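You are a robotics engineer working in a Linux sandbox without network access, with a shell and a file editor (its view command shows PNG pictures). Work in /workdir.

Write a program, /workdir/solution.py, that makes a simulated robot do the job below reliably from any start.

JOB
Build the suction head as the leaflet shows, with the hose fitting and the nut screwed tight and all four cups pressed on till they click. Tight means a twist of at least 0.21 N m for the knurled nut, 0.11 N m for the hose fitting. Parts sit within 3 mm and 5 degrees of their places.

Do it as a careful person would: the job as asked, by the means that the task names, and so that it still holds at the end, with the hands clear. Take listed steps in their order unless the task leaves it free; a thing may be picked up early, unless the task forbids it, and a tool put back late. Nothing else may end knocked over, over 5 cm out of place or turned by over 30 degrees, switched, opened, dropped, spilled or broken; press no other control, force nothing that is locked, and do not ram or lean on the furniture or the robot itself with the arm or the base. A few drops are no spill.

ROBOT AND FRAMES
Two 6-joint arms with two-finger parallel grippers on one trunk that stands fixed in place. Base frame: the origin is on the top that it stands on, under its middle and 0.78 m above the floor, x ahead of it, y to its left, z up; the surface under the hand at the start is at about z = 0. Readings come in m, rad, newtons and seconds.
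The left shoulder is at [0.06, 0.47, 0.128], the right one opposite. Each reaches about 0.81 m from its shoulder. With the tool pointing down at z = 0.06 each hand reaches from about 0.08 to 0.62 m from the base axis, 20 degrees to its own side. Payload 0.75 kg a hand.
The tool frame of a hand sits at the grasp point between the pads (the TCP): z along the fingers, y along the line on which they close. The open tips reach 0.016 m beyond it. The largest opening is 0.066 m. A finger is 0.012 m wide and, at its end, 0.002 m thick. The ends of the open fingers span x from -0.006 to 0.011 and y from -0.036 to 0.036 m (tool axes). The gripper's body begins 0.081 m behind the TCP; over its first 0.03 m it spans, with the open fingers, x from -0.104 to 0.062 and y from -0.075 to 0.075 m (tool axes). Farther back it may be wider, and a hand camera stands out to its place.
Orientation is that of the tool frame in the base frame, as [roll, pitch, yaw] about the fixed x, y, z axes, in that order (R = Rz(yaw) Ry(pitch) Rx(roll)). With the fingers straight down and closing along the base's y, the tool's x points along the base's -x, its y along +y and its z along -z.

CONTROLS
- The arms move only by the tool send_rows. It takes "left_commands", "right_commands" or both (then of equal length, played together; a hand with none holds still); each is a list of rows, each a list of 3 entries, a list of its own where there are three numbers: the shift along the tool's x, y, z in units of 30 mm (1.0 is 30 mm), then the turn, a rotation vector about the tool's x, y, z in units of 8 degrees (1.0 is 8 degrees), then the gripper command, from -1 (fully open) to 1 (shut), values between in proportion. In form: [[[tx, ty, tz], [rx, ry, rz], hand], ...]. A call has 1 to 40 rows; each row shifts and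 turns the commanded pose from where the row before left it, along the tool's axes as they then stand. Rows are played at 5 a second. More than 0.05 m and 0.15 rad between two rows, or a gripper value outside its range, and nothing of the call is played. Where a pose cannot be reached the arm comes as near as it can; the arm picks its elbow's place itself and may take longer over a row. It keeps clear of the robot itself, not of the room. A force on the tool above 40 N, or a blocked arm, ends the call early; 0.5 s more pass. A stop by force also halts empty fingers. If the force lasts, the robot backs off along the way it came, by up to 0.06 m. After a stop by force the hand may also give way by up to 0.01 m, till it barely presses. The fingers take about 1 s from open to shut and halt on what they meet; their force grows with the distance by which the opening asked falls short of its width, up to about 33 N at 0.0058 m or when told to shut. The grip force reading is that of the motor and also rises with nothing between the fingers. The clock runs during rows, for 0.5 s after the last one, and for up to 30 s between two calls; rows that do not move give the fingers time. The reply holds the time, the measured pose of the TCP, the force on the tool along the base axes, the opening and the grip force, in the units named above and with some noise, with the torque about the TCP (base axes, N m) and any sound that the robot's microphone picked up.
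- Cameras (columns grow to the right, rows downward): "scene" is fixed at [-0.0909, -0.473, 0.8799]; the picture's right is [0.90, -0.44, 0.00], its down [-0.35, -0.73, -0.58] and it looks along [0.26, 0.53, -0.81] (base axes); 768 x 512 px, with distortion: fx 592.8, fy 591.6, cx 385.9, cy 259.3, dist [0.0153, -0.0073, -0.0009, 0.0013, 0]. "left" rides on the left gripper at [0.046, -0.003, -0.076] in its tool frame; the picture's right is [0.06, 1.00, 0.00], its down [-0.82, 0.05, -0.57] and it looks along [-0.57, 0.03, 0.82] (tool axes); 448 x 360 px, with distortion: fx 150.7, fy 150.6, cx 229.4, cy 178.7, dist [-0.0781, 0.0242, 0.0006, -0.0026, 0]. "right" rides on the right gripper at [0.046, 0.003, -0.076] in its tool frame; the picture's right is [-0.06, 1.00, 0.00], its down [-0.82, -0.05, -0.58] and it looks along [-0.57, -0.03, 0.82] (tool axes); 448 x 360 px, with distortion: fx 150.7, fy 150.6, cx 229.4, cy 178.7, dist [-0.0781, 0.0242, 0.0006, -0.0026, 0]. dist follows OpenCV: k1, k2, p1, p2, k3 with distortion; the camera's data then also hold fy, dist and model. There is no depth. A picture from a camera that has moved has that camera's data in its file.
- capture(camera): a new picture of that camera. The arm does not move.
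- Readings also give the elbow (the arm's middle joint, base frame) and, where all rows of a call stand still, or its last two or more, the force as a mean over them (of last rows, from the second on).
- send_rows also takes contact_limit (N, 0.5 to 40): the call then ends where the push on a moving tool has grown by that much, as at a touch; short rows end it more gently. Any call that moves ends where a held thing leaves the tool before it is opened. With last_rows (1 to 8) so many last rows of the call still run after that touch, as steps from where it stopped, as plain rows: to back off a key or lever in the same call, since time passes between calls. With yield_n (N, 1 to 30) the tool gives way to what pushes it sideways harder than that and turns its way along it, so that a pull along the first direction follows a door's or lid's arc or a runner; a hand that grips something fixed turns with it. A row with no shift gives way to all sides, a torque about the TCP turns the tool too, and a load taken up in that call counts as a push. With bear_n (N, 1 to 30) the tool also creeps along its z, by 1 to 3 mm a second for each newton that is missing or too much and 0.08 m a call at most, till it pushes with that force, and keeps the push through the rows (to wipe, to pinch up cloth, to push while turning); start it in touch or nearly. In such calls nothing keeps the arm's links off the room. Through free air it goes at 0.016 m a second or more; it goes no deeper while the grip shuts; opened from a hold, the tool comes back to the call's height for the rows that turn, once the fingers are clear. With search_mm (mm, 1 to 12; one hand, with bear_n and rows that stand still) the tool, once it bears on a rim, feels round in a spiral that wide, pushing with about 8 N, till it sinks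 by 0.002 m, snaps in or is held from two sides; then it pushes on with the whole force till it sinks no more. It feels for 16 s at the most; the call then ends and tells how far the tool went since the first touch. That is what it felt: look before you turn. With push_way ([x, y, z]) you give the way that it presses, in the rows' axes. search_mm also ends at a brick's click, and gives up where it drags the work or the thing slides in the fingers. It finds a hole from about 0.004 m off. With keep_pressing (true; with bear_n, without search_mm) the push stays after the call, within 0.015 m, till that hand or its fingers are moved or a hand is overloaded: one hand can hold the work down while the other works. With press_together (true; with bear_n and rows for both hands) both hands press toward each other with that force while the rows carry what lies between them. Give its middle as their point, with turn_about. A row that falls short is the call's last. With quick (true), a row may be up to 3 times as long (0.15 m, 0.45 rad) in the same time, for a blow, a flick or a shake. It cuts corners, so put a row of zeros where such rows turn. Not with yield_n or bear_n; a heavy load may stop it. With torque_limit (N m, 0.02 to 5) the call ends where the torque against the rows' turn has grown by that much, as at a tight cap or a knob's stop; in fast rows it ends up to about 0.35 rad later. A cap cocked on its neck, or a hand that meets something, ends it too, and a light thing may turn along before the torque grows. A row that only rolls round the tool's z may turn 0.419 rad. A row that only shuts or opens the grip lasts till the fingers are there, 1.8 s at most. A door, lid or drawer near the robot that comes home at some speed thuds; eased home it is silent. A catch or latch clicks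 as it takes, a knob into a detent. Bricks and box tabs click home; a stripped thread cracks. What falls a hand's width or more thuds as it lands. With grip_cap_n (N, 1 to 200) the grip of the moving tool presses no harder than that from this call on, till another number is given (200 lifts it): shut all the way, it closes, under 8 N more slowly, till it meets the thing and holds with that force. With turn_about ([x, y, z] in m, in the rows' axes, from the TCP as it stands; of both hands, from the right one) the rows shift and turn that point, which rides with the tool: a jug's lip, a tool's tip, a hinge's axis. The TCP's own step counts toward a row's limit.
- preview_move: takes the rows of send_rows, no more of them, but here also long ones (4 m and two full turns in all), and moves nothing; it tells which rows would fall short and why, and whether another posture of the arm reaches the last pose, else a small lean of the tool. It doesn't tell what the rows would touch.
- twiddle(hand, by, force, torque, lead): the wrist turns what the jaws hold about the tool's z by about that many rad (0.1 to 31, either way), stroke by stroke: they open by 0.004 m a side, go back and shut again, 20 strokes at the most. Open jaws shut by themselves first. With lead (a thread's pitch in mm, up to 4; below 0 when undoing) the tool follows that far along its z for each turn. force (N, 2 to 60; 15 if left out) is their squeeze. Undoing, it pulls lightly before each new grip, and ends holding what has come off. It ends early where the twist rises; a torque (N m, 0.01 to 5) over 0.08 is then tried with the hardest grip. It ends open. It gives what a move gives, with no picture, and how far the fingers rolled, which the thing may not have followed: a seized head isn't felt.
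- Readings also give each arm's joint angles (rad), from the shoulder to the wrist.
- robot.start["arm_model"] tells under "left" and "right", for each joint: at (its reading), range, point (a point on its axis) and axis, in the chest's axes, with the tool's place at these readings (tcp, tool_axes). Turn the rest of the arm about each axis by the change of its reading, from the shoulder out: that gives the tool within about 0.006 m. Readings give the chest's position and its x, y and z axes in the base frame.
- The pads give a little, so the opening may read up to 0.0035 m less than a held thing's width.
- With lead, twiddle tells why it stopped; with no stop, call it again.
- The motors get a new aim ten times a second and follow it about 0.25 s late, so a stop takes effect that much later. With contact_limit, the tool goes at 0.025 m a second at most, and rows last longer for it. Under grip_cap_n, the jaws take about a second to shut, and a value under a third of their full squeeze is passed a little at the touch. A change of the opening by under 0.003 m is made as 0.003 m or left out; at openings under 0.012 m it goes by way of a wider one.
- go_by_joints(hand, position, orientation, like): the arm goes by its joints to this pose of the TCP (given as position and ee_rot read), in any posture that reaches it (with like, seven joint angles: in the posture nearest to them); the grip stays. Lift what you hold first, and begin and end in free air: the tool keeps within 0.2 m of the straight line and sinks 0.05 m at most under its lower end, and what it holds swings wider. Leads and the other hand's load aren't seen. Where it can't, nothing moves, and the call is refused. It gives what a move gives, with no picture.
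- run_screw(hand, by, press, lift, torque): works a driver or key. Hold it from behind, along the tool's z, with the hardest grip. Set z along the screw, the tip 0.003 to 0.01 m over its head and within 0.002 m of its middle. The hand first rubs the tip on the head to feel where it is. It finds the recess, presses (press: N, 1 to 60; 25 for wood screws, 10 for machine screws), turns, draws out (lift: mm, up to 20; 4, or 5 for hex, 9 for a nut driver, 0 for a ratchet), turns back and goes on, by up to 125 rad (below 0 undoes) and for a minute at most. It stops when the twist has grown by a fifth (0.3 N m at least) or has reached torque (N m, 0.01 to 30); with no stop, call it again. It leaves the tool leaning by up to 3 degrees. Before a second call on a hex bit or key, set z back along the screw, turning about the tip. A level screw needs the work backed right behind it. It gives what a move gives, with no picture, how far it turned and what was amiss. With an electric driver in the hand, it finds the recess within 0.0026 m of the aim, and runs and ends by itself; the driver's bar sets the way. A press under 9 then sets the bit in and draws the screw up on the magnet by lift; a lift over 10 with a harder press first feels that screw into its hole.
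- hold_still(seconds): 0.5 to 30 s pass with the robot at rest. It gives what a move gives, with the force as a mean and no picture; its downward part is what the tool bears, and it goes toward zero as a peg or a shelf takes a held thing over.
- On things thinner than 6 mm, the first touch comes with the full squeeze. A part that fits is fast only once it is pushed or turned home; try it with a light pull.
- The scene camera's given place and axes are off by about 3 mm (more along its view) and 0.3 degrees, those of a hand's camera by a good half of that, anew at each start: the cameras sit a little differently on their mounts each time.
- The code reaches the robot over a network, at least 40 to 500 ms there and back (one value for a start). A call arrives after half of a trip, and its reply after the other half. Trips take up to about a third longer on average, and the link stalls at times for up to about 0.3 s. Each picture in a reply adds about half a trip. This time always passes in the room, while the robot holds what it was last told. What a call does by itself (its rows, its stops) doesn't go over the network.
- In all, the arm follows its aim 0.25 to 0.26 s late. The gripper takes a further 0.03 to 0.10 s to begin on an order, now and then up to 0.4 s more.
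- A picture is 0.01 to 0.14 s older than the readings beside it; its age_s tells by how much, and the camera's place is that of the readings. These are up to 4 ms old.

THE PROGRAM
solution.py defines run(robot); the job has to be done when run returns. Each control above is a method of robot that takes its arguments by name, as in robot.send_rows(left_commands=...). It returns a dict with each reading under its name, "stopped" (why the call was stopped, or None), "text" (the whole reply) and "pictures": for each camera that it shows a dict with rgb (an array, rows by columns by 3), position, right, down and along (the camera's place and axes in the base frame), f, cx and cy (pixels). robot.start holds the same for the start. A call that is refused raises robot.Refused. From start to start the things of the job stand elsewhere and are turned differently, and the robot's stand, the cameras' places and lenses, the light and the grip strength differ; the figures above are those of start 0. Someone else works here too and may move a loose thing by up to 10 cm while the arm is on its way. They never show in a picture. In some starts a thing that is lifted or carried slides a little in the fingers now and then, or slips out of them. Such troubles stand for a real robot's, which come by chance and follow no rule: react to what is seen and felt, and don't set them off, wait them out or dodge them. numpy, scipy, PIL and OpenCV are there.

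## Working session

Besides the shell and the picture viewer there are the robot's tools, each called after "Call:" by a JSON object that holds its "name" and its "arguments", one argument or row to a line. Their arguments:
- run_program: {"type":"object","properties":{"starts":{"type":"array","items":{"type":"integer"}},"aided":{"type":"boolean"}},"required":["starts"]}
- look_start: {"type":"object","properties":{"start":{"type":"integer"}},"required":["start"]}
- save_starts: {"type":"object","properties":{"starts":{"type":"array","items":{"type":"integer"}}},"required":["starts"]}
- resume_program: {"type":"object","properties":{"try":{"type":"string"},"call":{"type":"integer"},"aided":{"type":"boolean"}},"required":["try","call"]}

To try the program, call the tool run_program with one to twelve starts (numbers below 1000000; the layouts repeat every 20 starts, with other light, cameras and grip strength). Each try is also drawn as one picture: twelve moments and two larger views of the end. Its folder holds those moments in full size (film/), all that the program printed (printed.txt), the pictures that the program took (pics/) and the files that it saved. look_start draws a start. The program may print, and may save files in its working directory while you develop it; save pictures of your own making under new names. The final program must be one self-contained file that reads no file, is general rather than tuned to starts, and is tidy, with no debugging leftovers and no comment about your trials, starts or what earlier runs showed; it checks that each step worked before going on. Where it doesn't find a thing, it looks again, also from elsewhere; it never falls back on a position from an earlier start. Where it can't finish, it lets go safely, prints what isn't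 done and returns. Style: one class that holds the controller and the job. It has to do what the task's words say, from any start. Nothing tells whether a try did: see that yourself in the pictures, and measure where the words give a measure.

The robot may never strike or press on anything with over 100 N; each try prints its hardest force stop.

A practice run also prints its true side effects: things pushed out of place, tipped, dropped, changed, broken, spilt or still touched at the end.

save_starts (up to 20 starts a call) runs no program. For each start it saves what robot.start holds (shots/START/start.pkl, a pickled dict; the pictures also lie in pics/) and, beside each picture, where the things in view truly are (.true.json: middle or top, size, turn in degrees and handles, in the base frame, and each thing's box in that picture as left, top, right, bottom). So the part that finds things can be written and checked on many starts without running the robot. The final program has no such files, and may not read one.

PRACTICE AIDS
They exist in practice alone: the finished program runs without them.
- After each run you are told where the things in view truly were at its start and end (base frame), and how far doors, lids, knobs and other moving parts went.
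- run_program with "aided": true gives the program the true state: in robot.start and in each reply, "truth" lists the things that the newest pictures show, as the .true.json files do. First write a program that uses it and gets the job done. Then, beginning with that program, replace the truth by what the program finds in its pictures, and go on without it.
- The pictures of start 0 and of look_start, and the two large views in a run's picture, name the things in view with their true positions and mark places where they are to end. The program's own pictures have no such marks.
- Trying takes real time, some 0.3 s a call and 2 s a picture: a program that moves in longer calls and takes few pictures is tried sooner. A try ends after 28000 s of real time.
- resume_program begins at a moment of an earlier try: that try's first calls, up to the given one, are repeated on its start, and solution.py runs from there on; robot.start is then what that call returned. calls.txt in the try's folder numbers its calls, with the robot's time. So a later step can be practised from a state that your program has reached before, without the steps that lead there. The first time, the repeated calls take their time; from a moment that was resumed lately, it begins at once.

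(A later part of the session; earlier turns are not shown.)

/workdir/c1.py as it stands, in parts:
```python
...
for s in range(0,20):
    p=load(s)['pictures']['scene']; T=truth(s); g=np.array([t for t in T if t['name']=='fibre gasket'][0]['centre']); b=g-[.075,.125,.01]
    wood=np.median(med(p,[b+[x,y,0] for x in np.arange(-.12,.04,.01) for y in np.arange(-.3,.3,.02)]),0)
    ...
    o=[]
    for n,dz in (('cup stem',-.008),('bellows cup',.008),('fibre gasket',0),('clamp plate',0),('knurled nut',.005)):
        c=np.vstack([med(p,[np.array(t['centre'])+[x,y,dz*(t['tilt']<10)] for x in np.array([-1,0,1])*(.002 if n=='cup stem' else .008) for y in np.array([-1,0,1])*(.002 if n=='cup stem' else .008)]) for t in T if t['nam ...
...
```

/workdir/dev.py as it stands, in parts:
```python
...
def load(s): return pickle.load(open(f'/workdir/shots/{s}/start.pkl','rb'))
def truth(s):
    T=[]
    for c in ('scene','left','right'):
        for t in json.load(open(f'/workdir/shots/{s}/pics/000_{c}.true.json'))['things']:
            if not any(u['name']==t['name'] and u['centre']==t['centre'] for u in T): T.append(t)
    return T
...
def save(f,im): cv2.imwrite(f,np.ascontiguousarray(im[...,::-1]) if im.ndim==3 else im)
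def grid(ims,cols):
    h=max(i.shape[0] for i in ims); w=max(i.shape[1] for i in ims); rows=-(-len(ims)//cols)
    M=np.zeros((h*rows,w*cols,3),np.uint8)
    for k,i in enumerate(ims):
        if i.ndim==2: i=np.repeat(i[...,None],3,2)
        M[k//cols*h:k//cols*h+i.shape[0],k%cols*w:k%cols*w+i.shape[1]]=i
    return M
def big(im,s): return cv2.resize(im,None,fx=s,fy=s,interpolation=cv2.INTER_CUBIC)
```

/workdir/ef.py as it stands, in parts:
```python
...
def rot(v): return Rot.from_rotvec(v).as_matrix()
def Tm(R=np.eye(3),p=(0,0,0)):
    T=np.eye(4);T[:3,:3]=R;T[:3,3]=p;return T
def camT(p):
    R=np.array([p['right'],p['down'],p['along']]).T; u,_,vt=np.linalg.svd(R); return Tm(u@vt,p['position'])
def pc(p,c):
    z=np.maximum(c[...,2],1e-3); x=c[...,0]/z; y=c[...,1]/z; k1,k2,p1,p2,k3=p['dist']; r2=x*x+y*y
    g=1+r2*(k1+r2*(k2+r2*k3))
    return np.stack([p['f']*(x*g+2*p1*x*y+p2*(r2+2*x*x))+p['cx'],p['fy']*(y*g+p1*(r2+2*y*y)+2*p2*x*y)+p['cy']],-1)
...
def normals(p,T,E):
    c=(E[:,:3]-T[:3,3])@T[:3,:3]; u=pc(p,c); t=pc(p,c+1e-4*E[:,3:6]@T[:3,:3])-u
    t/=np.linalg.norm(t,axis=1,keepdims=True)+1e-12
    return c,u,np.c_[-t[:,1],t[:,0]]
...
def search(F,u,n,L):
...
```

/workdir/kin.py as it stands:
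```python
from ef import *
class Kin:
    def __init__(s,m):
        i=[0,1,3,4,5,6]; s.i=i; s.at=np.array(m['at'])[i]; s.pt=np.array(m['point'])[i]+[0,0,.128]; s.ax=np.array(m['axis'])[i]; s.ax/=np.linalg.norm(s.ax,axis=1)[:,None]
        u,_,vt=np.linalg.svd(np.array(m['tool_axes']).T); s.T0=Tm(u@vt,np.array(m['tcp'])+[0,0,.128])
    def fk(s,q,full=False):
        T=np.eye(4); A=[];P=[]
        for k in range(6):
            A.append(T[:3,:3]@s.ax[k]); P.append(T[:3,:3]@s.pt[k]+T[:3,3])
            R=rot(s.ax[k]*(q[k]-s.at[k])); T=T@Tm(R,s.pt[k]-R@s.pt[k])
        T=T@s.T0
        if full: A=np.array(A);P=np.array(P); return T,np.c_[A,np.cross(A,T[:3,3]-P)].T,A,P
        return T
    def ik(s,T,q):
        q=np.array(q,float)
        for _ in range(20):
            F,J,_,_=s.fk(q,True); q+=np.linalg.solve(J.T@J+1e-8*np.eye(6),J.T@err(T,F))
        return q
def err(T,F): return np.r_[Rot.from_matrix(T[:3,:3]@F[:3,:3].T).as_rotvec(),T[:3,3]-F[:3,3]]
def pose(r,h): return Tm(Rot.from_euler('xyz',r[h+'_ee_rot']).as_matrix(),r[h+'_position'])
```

View /workdir/v/m0.png

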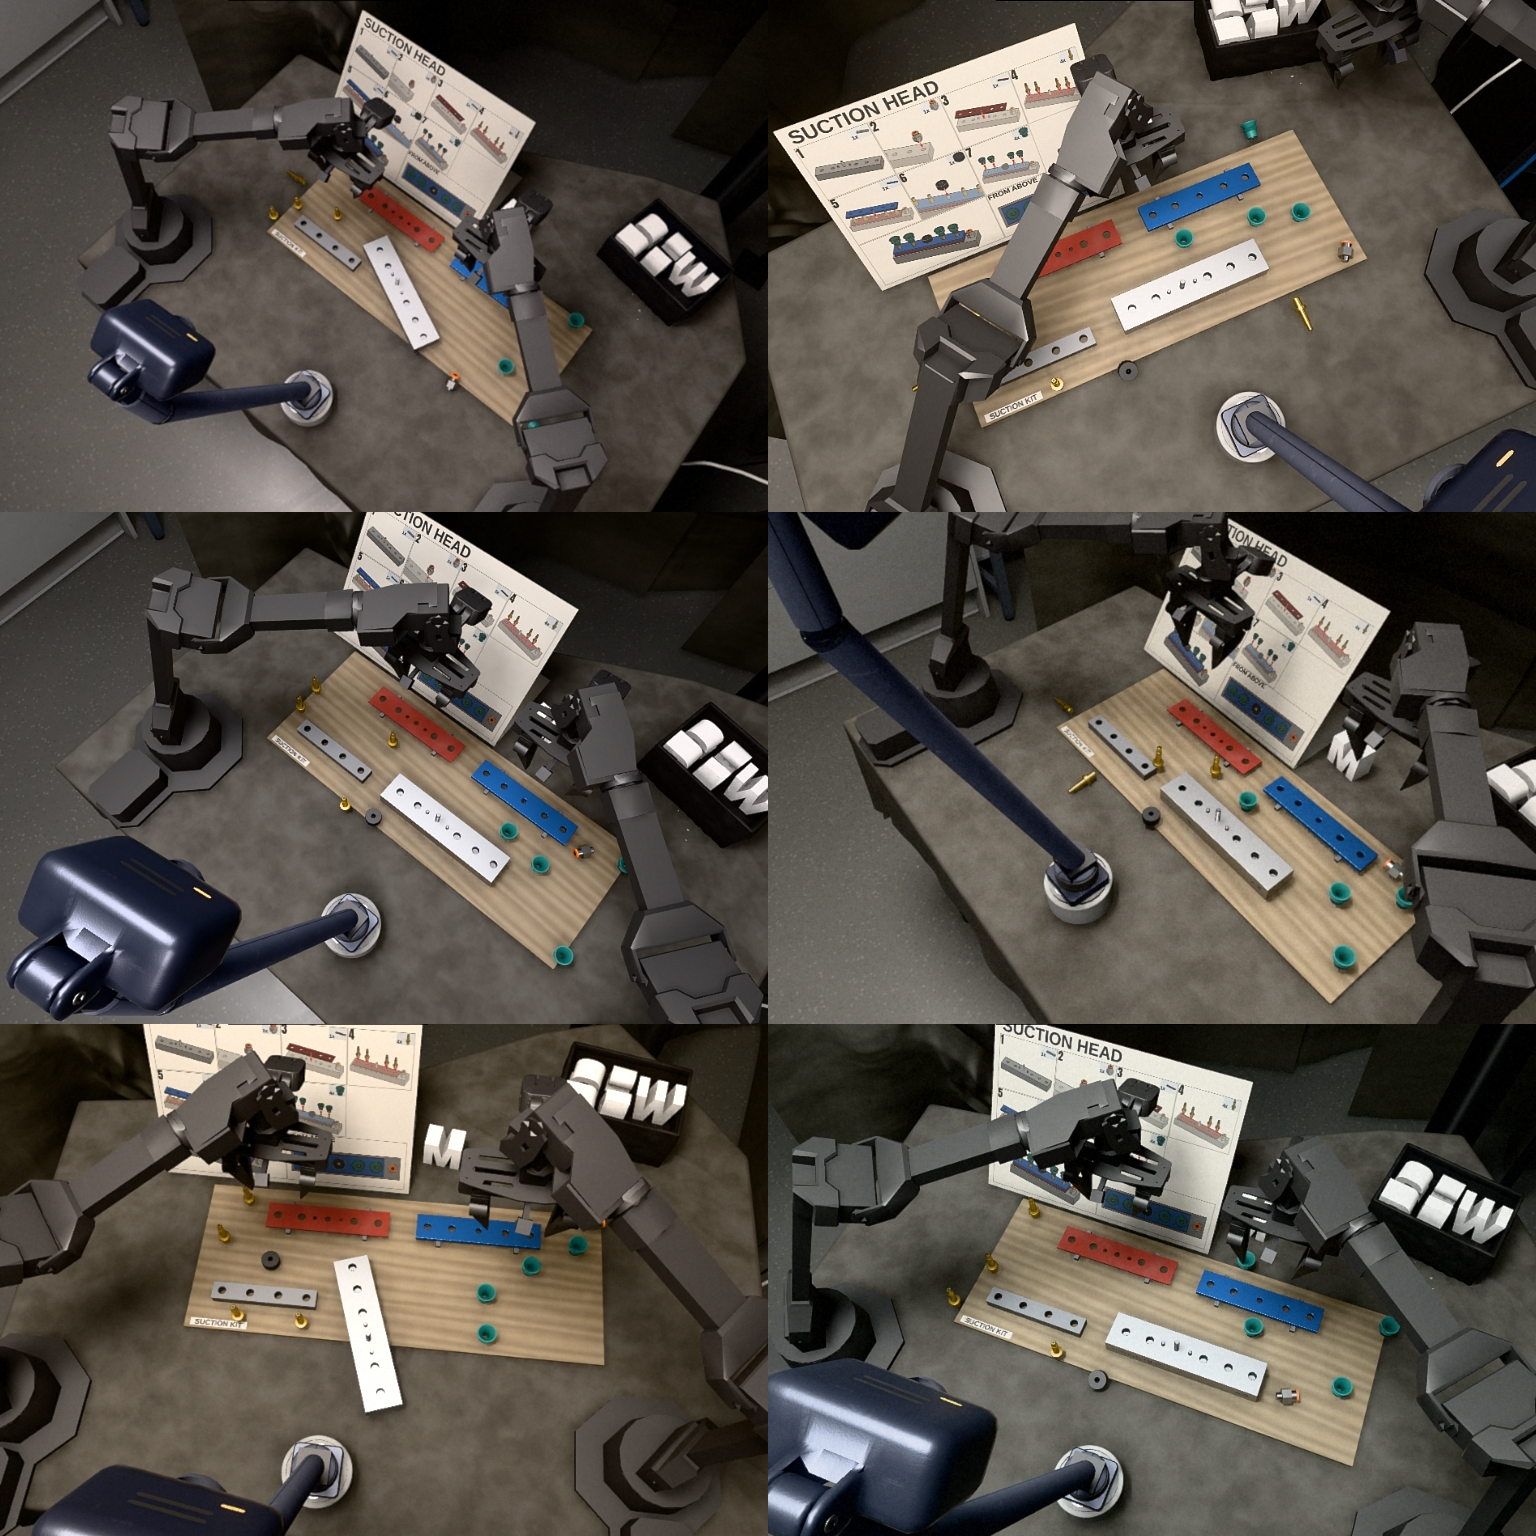

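```bash
cd /workdir && cat > f3.py <<'E'
from dev import *
st,pics=pickle.load(open('runs/008_start0/log.pkl','rb'))
F=[p for p in pics if p[0]=='f']
g=lambda im:(255*(im/255)**.55).astype(np.uint8)
save('v/a.png',grid([big(g(F[i][2]['rgb'][110:]),2) for i in (0,2,3,4,6,8)],2))
print([ (round(f[1]['left_finger_gap'],5),round(f[1]['right_finger_gap'],5)) for f in F]); print(F[0][1]['left_joint angles'],F[0][1]['left_ee_rot'],F[0][1]['left_position'],F[0][2]['position'],F[0][2]['right'])
import collections
for s in range(20):
    T=truth(s); b=[t for t in T if 'board' in t['name']][0]['centre']
    print(s,b[:2],[(t['name'][-8:],np.round((np.array(t['centre'])-b)[:2]*1000).astype(int).tolist(),t['yaw'],t['size'] if s==0 else '') for t in T if t['name'][:6] in('letter',) or 'leaflet' in t['name'] or 'box' in t['name'] or 'bin' in t['name']][:3])
E
python3 f3.py
```

```text
[(0.066, 0.066), (0.05, 0.066), (0.033, 0.066), (0.016, 0.066), (0.0, 0.066), (0.066, 0.066), (0.066, 0.066), (0.066, 0.05), (0.066, 0.033), (0.066, 0.016), (0.066, 0.0), (0.066, 0.066)]
[0.901, 0.183, 0.0, 1.819, -0.11, 1.262, -0.628] [3.133, -0.159, 1.574] [0.3012, 0.1991, 0.0898] [0.2975 0.2338 0.1723] [0.998  0.0601 0.0177]
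0 [0.288, 0.023] [('letter a', [302, -337], -11.0, [0.064, 0.04, 0.06]), (' leaflet', [237, 202], -90.0, [0.42, 0.193, 0.265])]
1 [0.342, -0.018] [(' leaflet', [233, 193], -90.0, ''), ('letter m', [219, -70], -98.0, '')]
2 [0.292, 0.032] [('letter m', [219, -70], -98.0, ''), ('letter a', [298, -346], -11.0, '')]
3 [0.292, 0.032] [(' leaflet', [233, 193], -90.0, ''), ('letter m', [219, -70], -98.0, '')]
4 [0.292, -0.018] [(' leaflet', [233, 193], -90.0, ''), ('letter m', [219, -70], -98.0, '')]
5 [0.335, -0.082] [(' leaflet', [240, 207], -90.0, ''), ('letter m', [226, -56], -98.0, '')]
6 [0.292, -0.018] [(' leaflet', [233, 193], -90.0, ''), ('letter m', [219, -70], -98.0, '')]
7 [0.292, -0.018] [(' leaflet', [233, 193], -90.0, ''), ('letter m', [219, -70], -98.0, ''), ('letter r', [299, -286], -101.0, '')]
8 [0.292, -0.068] [(' leaflet', [233, 193], -90.0, ''), ('letter m', [219, -70], -98.0, '')]
9 [0.342, -0.018] [(' leaflet', [233, 193], -90.0, ''), ('letter m', [219, -70], -98.0, '')]
10 [0.292, -0.018] [(' leaflet', [233, 193], -90.0, ''), ('letter m', [219, -70], -98.0, '')]
11 [0.292, 0.032] [(' leaflet', [233, 193], -90.0, ''), ('letter m', [219, -70], -98.0, '')]Traceback (most recent call last):
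  File "/workdir/f3.py", line 9, in <module>
    T=truth(s); b=[t for t in T if 'board' in t['name']][0]['centre']
                  ~~~~~~~~~~~~~~~~~~~~~~~~~~~~~~~~~~~~~~^^^
IndexError: list index out of range
```

View /workdir/v/a.png

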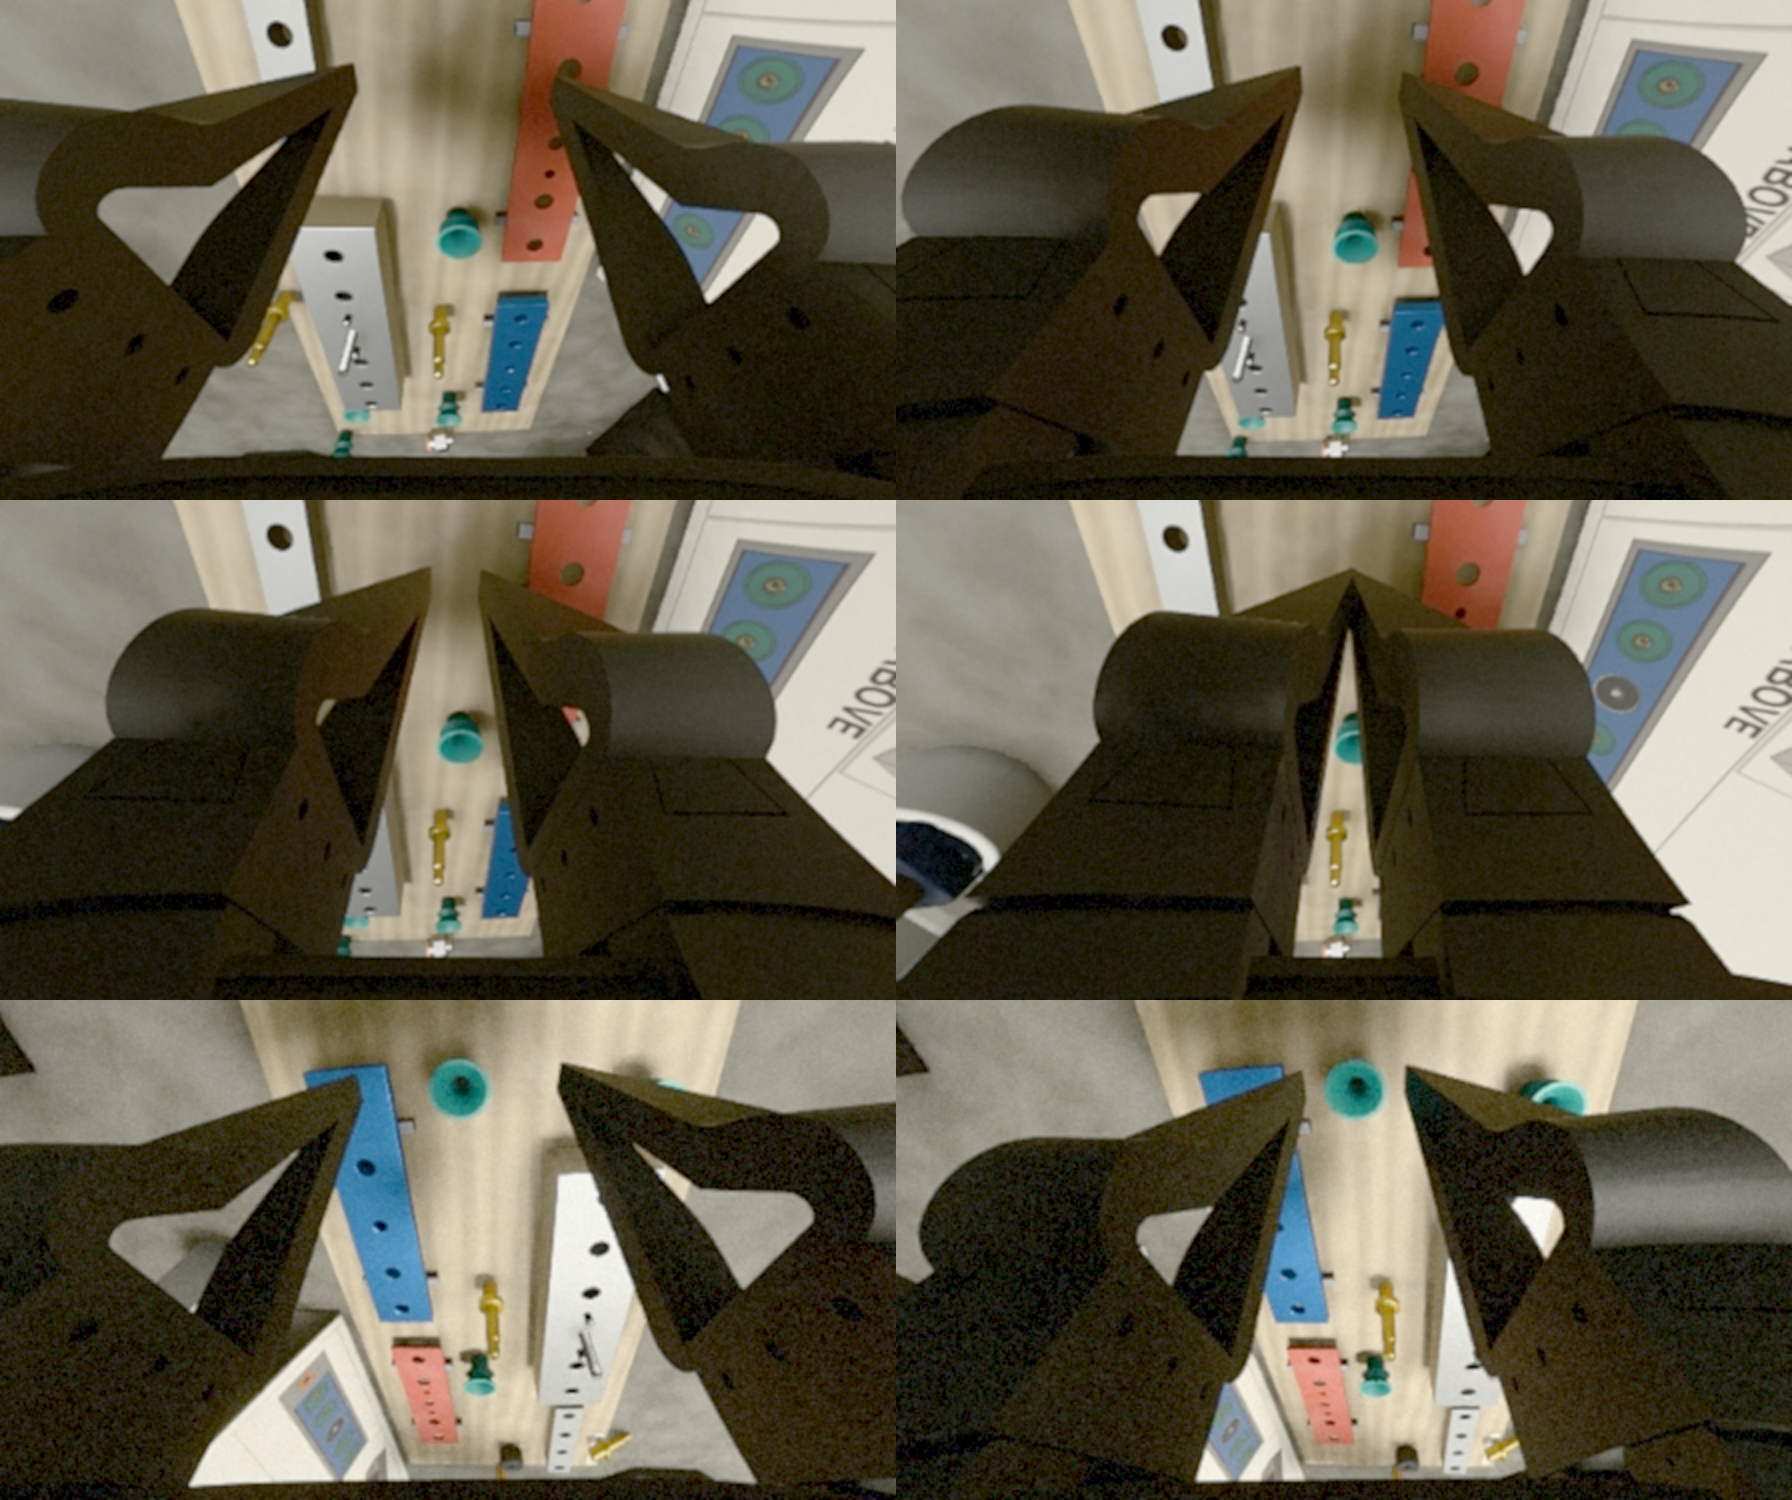

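```bash
cd /workdir && cat > f4.py <<'E'
from kin import *
from scipy.optimize import least_squares
np.set_printoptions(precision=2,suppress=True,linewidth=170)
st,pics=pickle.load(open('runs/008_start0/log.pkl','rb'))
F=[p for p in pics if p[0]=='f']
X={h:np.linalg.inv(pose(st,h))@camT(st['pictures'][h]) for h in('left','right')}
for s in range(4):
    S=load(s); print([ (np.linalg.inv(pose(S,h))@camT(S['pictures'][h]))[:3,[3,2,0]].T.ravel()*1000 for h in X][0], S['pictures']['left']['f'])
p=F[0][2]
def tri(a,b):
    f=lambda x:np.r_[pc(p,(x+[0,-.033,0]-X['left'][:3,3])@X['left'][:3,:3])-a,pc(p,(x+[0,-.0165,0]-X['left'][:3,3])@X['left'][:3,:3])-b]
    return least_squares(f,[0,0,-.01],x_scale=.01).x
for n,a,b in [('near',(176,142),(201.5,143)),('far',(178,156),(202,157)),('outer',(66,166),(118,167)),('knee',(102,172),(156,175)),('bulgetop',(0,159),(64,163)),('inner',(124,284),(164,286)),('notch',(107,293),(154,295)),('bottom',(81,339),(140,338))]:
    print(n,tri(a,b)*1000)
# edge model
V0=np.array([tri((176,142),(201.5,143)),tri((178,156),(202,157)),tri((124,284),(164,286)),tri((66,166),(118,167))])*[1,-1,1]
obs=[(h,f[2],g) for h,ff in(('left',F[:4]+F[5:6]),('right',F[6:10]+F[11:])) for f,g in zip(ff,(.066,.0495,.033,.0165,.066))]
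def edges(V,g):
    out=[]
    for s in(-1,1):
        W=(V+[0,g/2,0])*[1,s,1]
        for i,j,a,b,n in((0,1,.2,.8,4),(1,2,.05,.9,20),(0,3,.05,.5,14)):
            t=np.linspace(a,b,n)[:,None]; out.append(np.c_[W[i]+t*(W[j]-W[i]),np.tile((W[j]-W[i])/np.linalg.norm(W[j]-W[i]),(n,1))])
    return np.vstack(out)
def unpack(x,h):
    k=12+6*(h=='right'); return V0+x[:12].reshape(4,3), X[h]@Tm(rot(x[k:k+3]),X[h][:3,:3].T@x[k+3:k+6])
x=np.zeros(24)
for L in(4,3,2,1.5):
    M=[]
    for h,p,g in obs:
        V,T=unpack(x,h); c,u,n=normals(p,T,edges(V,g)); d,w=search(p['rgb'].astype(np.float32)/255,u,n,L); M.append((u+d[:,None]*n,n,np.clip((w-.03)/.05,0,1)))
    def res(x):
        r=[]
        for (h,p,g),(m,n,w) in zip(obs,M):
            V,T=unpack(x,h); r.append(((normals(p,T,edges(V,g))[1]-m)*n).sum(1)*w)
        return np.r_[np.concatenate(r)/.2,x[:12]/.003,x[12:]/np.tile([.003]*3+[.0015]*3,2)]
    o=least_squares(res,x,x_scale=.001,loss='cauchy',f_scale=2); x=o.x; print(L,np.median(np.abs(o.fun))*.2)
print(unpack(x,'left')[0]*1000,x[12:].reshape(2,6)*1000)
pickle.dump(unpack(x,'left')[0],open('f4.pkl','wb'))
E
python3 f4.py
```

```text
[  46.35   -1.94  -76.38 -573.14   32.22  818.82   59.2   998.24    2.15] 150.7
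[  45.55   -2.54  -76.18 -573.91   35.23  818.16   60.58  998.16   -0.49] 150.7
[  46.99   -1.81  -76.13 -574.9    33.95  817.52   57.7   998.33   -0.88] 150.7
[  46.97   -3.08  -76.23 -572.83   32.85  819.01   56.92  998.38   -0.23] 150.7
near [ 8.62 -1.45 16.05]
far [-1.74 -1.63 16.58]
outer [ 21.34 -18.43 -37.68]
knee [ 20.87  -5.71 -39.84]
bulgetop [ 23.45 -32.57 -39.59]
inner [-25.49  -8.11 -53.11]
notch [-17.9   -8.24 -58.51]
bottom [-18.65  -8.29 -68.95]
4 0.11893266407772818
3 0.11538343015731628
2 0.11470472787369755
1.5 0.11457719121266817
[[  9.75   0.06  16.41]
 [  0.03  -0.25  15.38]
 [-25.44   6.85 -53.36]
 [ 19.45  25.99 -36.52]] [[ 1.16  4.63  3.23  0.35  0.6  -0.47]
 [-1.71 -2.3   0.23 -0.63  1.1   0.45]]
```

```bash
cd /workdir && cat > f5.py <<'E'
from kin import *
from scipy.optimize import least_squares
np.set_printoptions(precision=2,suppress=True,linewidth=170)
V=pickle.load(open('f4.pkl','rb'))
def edges(V,g):
    out=[]
    for s in(-1,1):
        W=(V+[0,g/2,0])*[1,s,1]
        for i,j,a,b,n in((0,1,.2,.8,4),(1,2,.05,.9,20),(0,3,.05,.5,14)):
            t=np.linspace(a,b,n)[:,None]; out.append(np.c_[W[i]+t*(W[j]-W[i]),np.tile((W[j]-W[i])/np.linalg.norm(W[j]-W[i]),(n,1))])
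    return np.vstack(out)
for h in('left','right'):
  A=[]
  for s in range(20):
    S=load(s); p=S['pictures'][h]; X=np.linalg.inv(pose(S,h))@camT(p); x=np.zeros(6)
    un=lambda x:Tm(rot(x[:3])@X[:3,:3],X[:3,3]+x[3:])
    for L in(5,4,3,2,1.5):
        c,u,n=normals(p,un(x),edges(V,.066)); d,w=search(p['rgb'].astype(np.float32)/255,u,n,L); m=u+d[:,None]*n; w=np.clip((w-.03)/.05,0,1)
        o=least_squares(lambda x:np.r_[((normals(p,un(x),edges(V,.066))[1]-m)*n).sum(1)*w/.2,x/([.005]*3+[.002]*3)],x,x_scale=.001,loss='cauchy',f_scale=L); x=o.x
    a=np.r_[Rot.from_matrix(X[:3,:3]).as_rotvec(),X[:3,3],x]*1000; A.append(a)
    if s<6: print(h,s,a,np.median(np.abs(o.fun))*.2,p['f'],p['cx'],p['cy'])
  A=np.array(A); print(A.mean(0),'\n',A.std(0),(A[:,3:6]+A[:,9:]).std(0))
E
python3 f5.py
```

```text
left 0 [-487.43 -462.53 1459.7    46.35   -1.94  -76.38   -6.26    1.53   -2.97    0.41    0.26   -0.5 ] 0.08674757120893227 150.7 229.4 178.7
left 1 [-490.57 -460.99 1458.97   45.55   -2.54  -76.18  -24.27    2.43  -46.87    2.32   -6.39   -2.4 ] 0.10963397594002988 150.7 229.4 178.7
left 2 [-491.26 -462.4  1461.68   46.99   -1.81  -76.13   -5.35   -0.73   -7.92    0.73   -2.39    1.27] 0.08927254913809073 150.7 229.4 178.7
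left 3 [-488.58 -461.17 1462.67   46.97   -3.08  -76.23   -4.71   -2.83   -4.59    1.34   -0.03   -0.38] 0.08777968183893783 150.7 229.4 178.7
left 4 [-488.6  -463.11 1458.84   46.76   -3.89  -76.25   -8.89    1.59   -4.74   -1.11    0.87    1.02] 0.0754153247069849 150.7 229.4 178.7
left 5 [-488.49 -459.28 1459.8    46.79   -3.47  -76.58   -7.68    1.19   -4.35    0.93   -0.86    0.32] 0.0731558528339277 150.7 229.4 178.7
[-489.87 -461.41 1459.48   46.25   -2.97  -76.19    0.89   12.4    -5.48   -0.45    0.02   -0.33] 
 [ 1.26  1.07  1.46  0.61  0.62  0.15 30.6  49.47 12.13  3.95  3.62  3.14] [4.19 3.64 3.09]
right 0 [-467.69 -498.82 1573.82   46.86    2.17  -75.77    2.12   -3.46   -0.1    -0.38    1.      0.  ] 0.07584390847260714 150.7 229.4 178.7
right 1 [-469.39 -498.27 1574.56   47.76    2.91  -75.6     0.15    1.45    0.27   -3.06    1.06    2.96] 0.07149092866918597 150.7 229.4 178.7
right 2 [-471.38 -497.79 1574.67   46.52    1.68  -75.86    0.52    3.52    0.62    0.61    2.19    0.62] 0.054395395357688316 150.7 229.4 178.7
right 3 [-467.93 -498.02 1577.22   45.64    2.69  -75.99    2.18    2.17   -2.48    2.07    0.73   -4.26] 0.08468105338813109 150.7 229.4 178.7
right 4 [-468.62 -498.99 1574.88   45.51    3.55  -75.75    1.59    1.62    0.07   -0.6    -1.7     1.64] 0.06059868170800001 150.7 229.4 178.7
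right 5 [-468.77 -496.4  1573.04   45.68    3.07  -75.83    2.27   -0.97    4.87    2.42    0.16   -0.69] 0.0783357190667595 150.7 229.4 178.7
[-468.8  -497.61 1574.34   46.45    3.06  -75.8     2.32    1.39    2.08    0.97    0.38   -0.81] 
 [1.35 1.13 1.08 0.7  0.66 0.16 1.88 2.57 2.2  1.41 1.15 1.99] [1.24 0.82 2.03]
```

```bash
cd /workdir && cat > f6.py <<'E'
from kin import *
np.set_printoptions(precision=2,suppress=True,linewidth=170)
st,log,sc=pickle.load(open('runs/005_start0/log.pkl','rb'))
v=lambda X:np.r_[Rot.from_matrix(X[:3,:3]).as_rotvec(),X[:3,3]]*1000
for h in('left','right'):
    A=np.array([v(np.linalg.inv(pose(r,h))@camT(p)) for hh,cp,cR,r,p in log if hh==h]); print(np.median(A,0),1.48*np.median(abs(A-np.median(A,0)),0),v(np.linalg.inv(pose(st,h))@camT(st['pictures'][h])))
st,pics=pickle.load(open('runs/008_start0/log.pkl','rb'))
for i,(t,r,p) in enumerate(pics[:12]):
    h='left' if i<6 else 'right'; print(v(np.linalg.inv(pose(r,h))@camT(p)),r[h+'_position'],p['position'])
for s in range(5):
    S=load(s)
    for h in('left',):
        K=Kin(S['arm_model'][h]); print(v(np.linalg.inv(K.T0)@camT(S['pictures'][h])),v(np.linalg.inv(K.T0)@pose(S,h)),S['chest position'],np.array(S['arm_model'][h]['point'][1]),np.linalg.norm(K.pt[2]-K.pt[1]),np.linalg.norm(K.pt[4]-K.pt[2]),np.linalg.norm(K.pt[4]-K.T0[:3,3]))
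E
python3 f6.py
```

```text
[-489.12 -461.96 1460.03   46.49   -2.13  -76.19] [0.84 0.8  0.83 0.6  0.2  0.23] [-487.43 -462.53 1459.7    46.35   -1.94  -76.38]
[-467.9  -498.25 1574.93   46.99    2.24  -75.86] [0.56 0.8  0.71 0.32 0.46 0.16] [-467.69 -498.82 1573.82   46.86    2.17  -75.77]
[-491.38 -463.38 1460.05   47.34   -2.94  -75.99] [0.3012, 0.1991, 0.0898] [0.3  0.23 0.17]
[-489.77 -462.4  1460.57   47.39   -2.53  -76.2 ] [0.3007, 0.1996, 0.0876] [0.3  0.23 0.17]
[-489.41 -463.58 1460.09   47.35   -2.44  -76.14] [0.3008, 0.1999, 0.0875] [0.3  0.23 0.17]
[-491.6  -463.02 1459.71   47.46   -2.65  -76.22] [0.3004, 0.1996, 0.0873] [0.3  0.23 0.17]
[-490.61 -463.75 1459.83   47.47   -2.5   -75.95] [0.3004, 0.1999, 0.0873] [0.3  0.23 0.17]
[-490.85 -462.48 1461.33   47.04   -2.51  -75.87] [0.2997, 0.2003, 0.0874] [0.3  0.23 0.17]
[-468.32 -497.29 1575.17   47.17    3.44  -75.47] [0.3021, -0.1996, 0.0888] [ 0.3  -0.23  0.17]
[-468.6  -497.84 1574.93   47.09    3.54  -75.59] [0.3022, -0.1997, 0.0882] [ 0.3  -0.23  0.17]
[-468.55 -497.07 1576.36   47.08    3.41  -75.59] [0.3021, -0.1999, 0.0879] [ 0.3  -0.23  0.17]
[-469.47 -496.92 1576.02   47.07    3.11  -75.66] [0.3018, -0.2001, 0.0876] [ 0.3  -0.23  0.17]
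[-468.03 -497.65 1575.26   46.97    3.36  -75.67] [0.3018, -0.2003, 0.0873] [ 0.3  -0.23  0.17]
[-467.72 -496.26 1575.07   46.89    3.39  -75.78] [0.3017, -0.2003, 0.0869] [ 0.3  -0.23  0.17]
[-488.9  -462.24 1460.03   46.4    -2.23  -76.25] [-1.22 -0.69  0.1  -0.   -0.2   0.1 ] [-0.0002, -0.0001, 0.1279] [0.06 0.47 0.  ] 0.30588090819794556 0.2999911332022998 0.19973149476234336
[-490.21 -461.84 1459.96   45.57   -2.26  -76.27] [ 0.42 -0.24  1.2   0.    0.2  -0.1 ] [0.0002, -0.0001, 0.1279] [0.06 0.47 0.  ] 0.3058588726847727 0.3000443133938719 0.19972315839681687
[-491.6  -461.92 1460.53   46.99   -1.88  -76.13] [-0.15 -0.01 -1.24  0.    0.    0.  ] [-0.0001, -0.0001, 0.1279] [0.06 0.47 0.  ] 0.3058973684097331 0.29996796495626 0.19970563337071895
[-489.25 -461.28 1461.73   47.11   -3.03  -76.1 ] [-0.11 -0.58 -0.9   0.1   0.1   0.1 ] [-0.0, 0.0001, 0.1279] [0.06 0.47 0.  ] 0.30585542336208454 0.300060993799594 0.19972826540076896
[-489.96 -462.47 1459.11   46.79   -3.9   -76.12] [-1.32 -0.39 -0.05 -0.    0.1   0.1 ] [-0.0001, 0.0, 0.128] [0.06 0.47 0.  ] 0.30585566857588237 0.3000370310478358 0.19972693859367094
```

```bash
cd /workdir && cat runs/005_start0/solution.py | head -40; cat > s1.py <<'E'
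from kin import *
np.set_printoptions(precision=1,suppress=True,linewidth=170)
for s in range(4):
    m,log=pickle.load(open(f'runs/006_start{s}/log.pkl','rb')); K=Kin(m['right']); qp=None; A=[]
    for Ts,r,q in log:
        if len(Ts): qc=K.ik(Ts[-1],q)
        if qp is not None and len(Ts)==3: A.append(np.r_[qc-q,q-qp])
        qp=q
    A=np.array(A)*1000
    print(s,'fk err',np.abs([err(K.fk(np.array(r['right_joint angles'])[K.i]),pose(r,'right')) for _,r,_ in log]).mean(0)*1000)
    for j in range(6):
        up=A[A[:,6+j]>4,j]; dn=A[A[:,6+j]<-4,j]; print('  ',j,'centre %.1f half %.1f sd %.1f %.1f'%((up.mean()+dn.mean())/2,(up.mean()-dn.mean())/2,up.std(),dn.std()))
E
python3 s1.py; ls runs/007_start0; cat runs/007_start0/printed.txt | head -40
```

```text
import sys,pickle,numpy as np
from scipy.spatial.transform import Rotation as Rot
DOWN=np.diag([-1.,1,-1])
class A:
    def __init__(s,robot,h):
        s.r=robot;s.h=h;s.p=np.array(robot.start[h+'_position']);s.R=Rot.from_euler('xyz',robot.start[h+'_ee_rot']).as_matrix();s.g=-1;s.log=[]
    def go(s,p,R,wait=2):
        rv=Rot.from_matrix(s.R.T@R).as_rotvec(); n=int(max(np.linalg.norm(p-s.p)/0.03,np.linalg.norm(rv)/0.13))+1
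        rows=[];d=(p-s.p)/n
        for i in range(n):
            rows.append([list(s.R.T@d/0.03),list(np.degrees(rv/n)/8),s.g]); s.R=s.R@Rot.from_rotvec(rv/n).as_matrix()
        s.p=np.array(p); rows+=[[[0,0,0],[0,0,0],s.g]]*wait
        r=s.r.send_rows(**{s.h+'_commands':rows})
        if r['stopped']: print(r['stopped'])
        c=s.r.capture(camera=s.h)
        s.log.append((s.h,s.p.copy(),s.R.copy(),{k:v for k,v in r.items() if k!='text'},c['pictures'][s.h]))
        return r
def run(robot):
    rng=np.random.default_rng(0); log=[]
    for h,sg in (('left',1),('right',-1)):
        a=A(robot,h); o=A(robot,'right')
        if h=='left': a0=a
        for i in range(45):
            p=np.array([rng.uniform(.2,.33),sg*rng.uniform(-0.08,.25)-0.02,rng.uniform(.1,.19)])
            yaw=rng.uniform(-1.5,0.6)*sg
            R=Rot.from_euler('z',yaw).as_matrix()@DOWN@Rot.from_rotvec([rng.normal()*.12,rng.uniform(-.15,.45)*(i%2),0]).as_matrix()
            a.go(p,R)
        a.go(np.array([.3,sg*.4,.25]),DOWN)
        log+=a.log
    pickle.dump((robot.start,log,robot.capture(camera='scene')['pictures']['scene']),open('log.pkl','wb'))
0 fk err [0.9 0.7 0.8 0.3 0.2 0.2]
   0 centre -2.5 half 1.8 sd 2.4 2.9
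   1 centre -7.9 half 11.9 sd 2.5 3.0
   2 centre -0.5 half 7.8 sd 2.7 5.2
   3 centre 10.8 half 1.9 sd 2.8 1.5
   4 centre -0.2 half 2.8 sd 4.5 2.6
   5 centre -3.9 half 1.3 sd 3.7 2.5
1 fk err [0.9 0.6 0.9 0.3 0.2 0.3]
   0 centre -0.3 half 1.8 sd 2.3 1.6
   1 centre -4.3 half 11.3 sd 0.2 1.5
   2 centre 0.5 half 6.2 sd 2.0 2.9
   3 centre 3.5 half 1.7 sd 2.0 2.5
   4 centre -1.7 half 2.3 sd 3.5 2.6
   5 centre -0.2 half 2.1 sd 2.2 2.7
2 fk err [0.9 0.7 0.8 0.2 0.2 0.3]
   0 centre -2.8 half 2.0 sd 2.2 2.6
   1 centre -9.7 half 11.1 sd 1.4 5.0
   2 centre 0.5 half 3.8 sd 6.4 3.8
   3 centre 11.2 half 2.8 sd 1.5 1.9
   4 centre -2.5 half 1.7 sd 4.5 3.6
   5 centre -5.1 half 1.7 sd 3.0 3.3
3 fk err [0.8 0.7 0.9 0.2 0.2 0.2]
   0 centre -0.4 half 1.8 sd 2.2 1.7
   1 centre -2.6 half 11.7 sd 0.9 1.0
   2 centre -3.3 half 7.8 sd 2.0 2.4
   3 centre 3.1 half 2.5 sd 2.1 2.0
   4 centre 1.2 half 3.3 sd 2.4 2.3
   5 centre -1.7 half 1.9 sd 2.8 3.3
calls.txt
film
film.png
log.pkl
pics
printed.txt
solution.py
```

```bash
cd /workdir && cat > s2.py <<'E'
from dev import *
im=np.full((1000,800,3),255,np.uint8)
def px(x,y): return (int(300+x*1000),int(500-y*1000))
for s in range(20):
    T=truth(s); b=[t for t in T if 'board' in t['name']]
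    if not b: print(s,'no board',[ (t['name'],t['centre']) for t in T if t['name'][:5] in('fibre','clamp')]); g=[t for t in T if 'clamp' in t['name']][0]['centre']; b=np.array(g)-[.075,-.125,0]
    else: b=np.array(b[0]['centre'])
    o=[]
    for t in T:
        c=np.array(t['centre'])-[b[0],b[1],0]; n=t['name']
        col={'cup stem':(200,150,0),'bellows cup':(0,150,150),'knurled nut':(0,0,0),'hose fitting':(255,60,0)}.get(n)
        if col: cv2.circle(im,px(*c[:2]),7,col,-1 if t['tilt']>5 else 1); cv2.putText(im,str(s),px(c[0]+.008,c[1]),0,.35,col)
        else:
            col={'manifold block':(150,150,150),'fibre gasket':(255,0,0),'clamp plate':(0,0,255)}.get(n,(0,200,0))
            cv2.polylines(im,[np.int32(cv2.boxPoints((px(*c[:2]),(t['size'][0]*1000,t['size'][1]*1000),-t['yaw'])))],True,col)
            if 'block' in n: o.append((np.round(np.array(t['centre'])*1000).tolist(),t['yaw'],t['tilt']))
    cv2.circle(im,px(-b[0],-b[1]),4,(0,0,0),-1)
    print(s,b[:2],o)
save('v/a.png',im)
E
python3 s2.py
```

```text
0 [0.288 0.023] [([228.0, -22.0, 37.0], -90.0, 0)]
1 [ 0.342 -0.018] [([281.0, -2.0, 37.0], -116.0, 0)]
2 [0.292 0.032] [([232.0, -13.0, 37.0], -90.0, 0)]
3 [0.292 0.032] [([232.0, -13.0, 37.0], -90.0, 0)]
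4 [ 0.292 -0.018] [([232.0, -63.0, 37.0], -90.0, 0)]
5 [ 0.335 -0.082] [([217.0, -44.0, 35.0], 19.0, 1)]
6 [ 0.292 -0.018] [([232.0, -63.0, 37.0], -90.0, 0)]
7 [ 0.292 -0.018] [([169.0, 14.0, 35.0], 117.0, 3)]
8 [ 0.292 -0.068] [([158.0, -194.0, 35.0], -87.0, 9)]
9 [ 0.342 -0.018] [([212.0, -16.0, 35.0], 162.0, 1)]
10 [ 0.292 -0.018] [([232.0, -63.0, 37.0], -90.0, 0)]
11 [0.292 0.032] [([232.0, -13.0, 37.0], -90.0, 0)]
12 no board [('fibre gasket', [0.417, 0.057, 0.016]), ('clamp plate', [0.417, -0.193, 0.018])]
12 [ 0.342 -0.068] [([236.0, -173.0, 35.0], -13.0, 1)]
13 [ 0.292 -0.018] [([157.0, -31.0, 35.0], -104.0, 4)]
14 [ 0.282 -0.064] [([192.0, -40.0, 35.0], -170.0, 1)]
15 [ 0.342 -0.018] [([251.0, -71.0, 37.0], 88.0, 0)]
16 [ 0.342 -0.068] [([282.0, -113.0, 37.0], -90.0, 0)]
17 [ 0.292 -0.018] [([232.0, -63.0, 37.0], -90.0, 0)]
18 [ 0.292 -0.068] [([193.0, -82.0, 35.0], -26.0, 1)]
19 [ 0.292 -0.068] [([209.0, -130.0, 37.0], -70.0, 0)]
```

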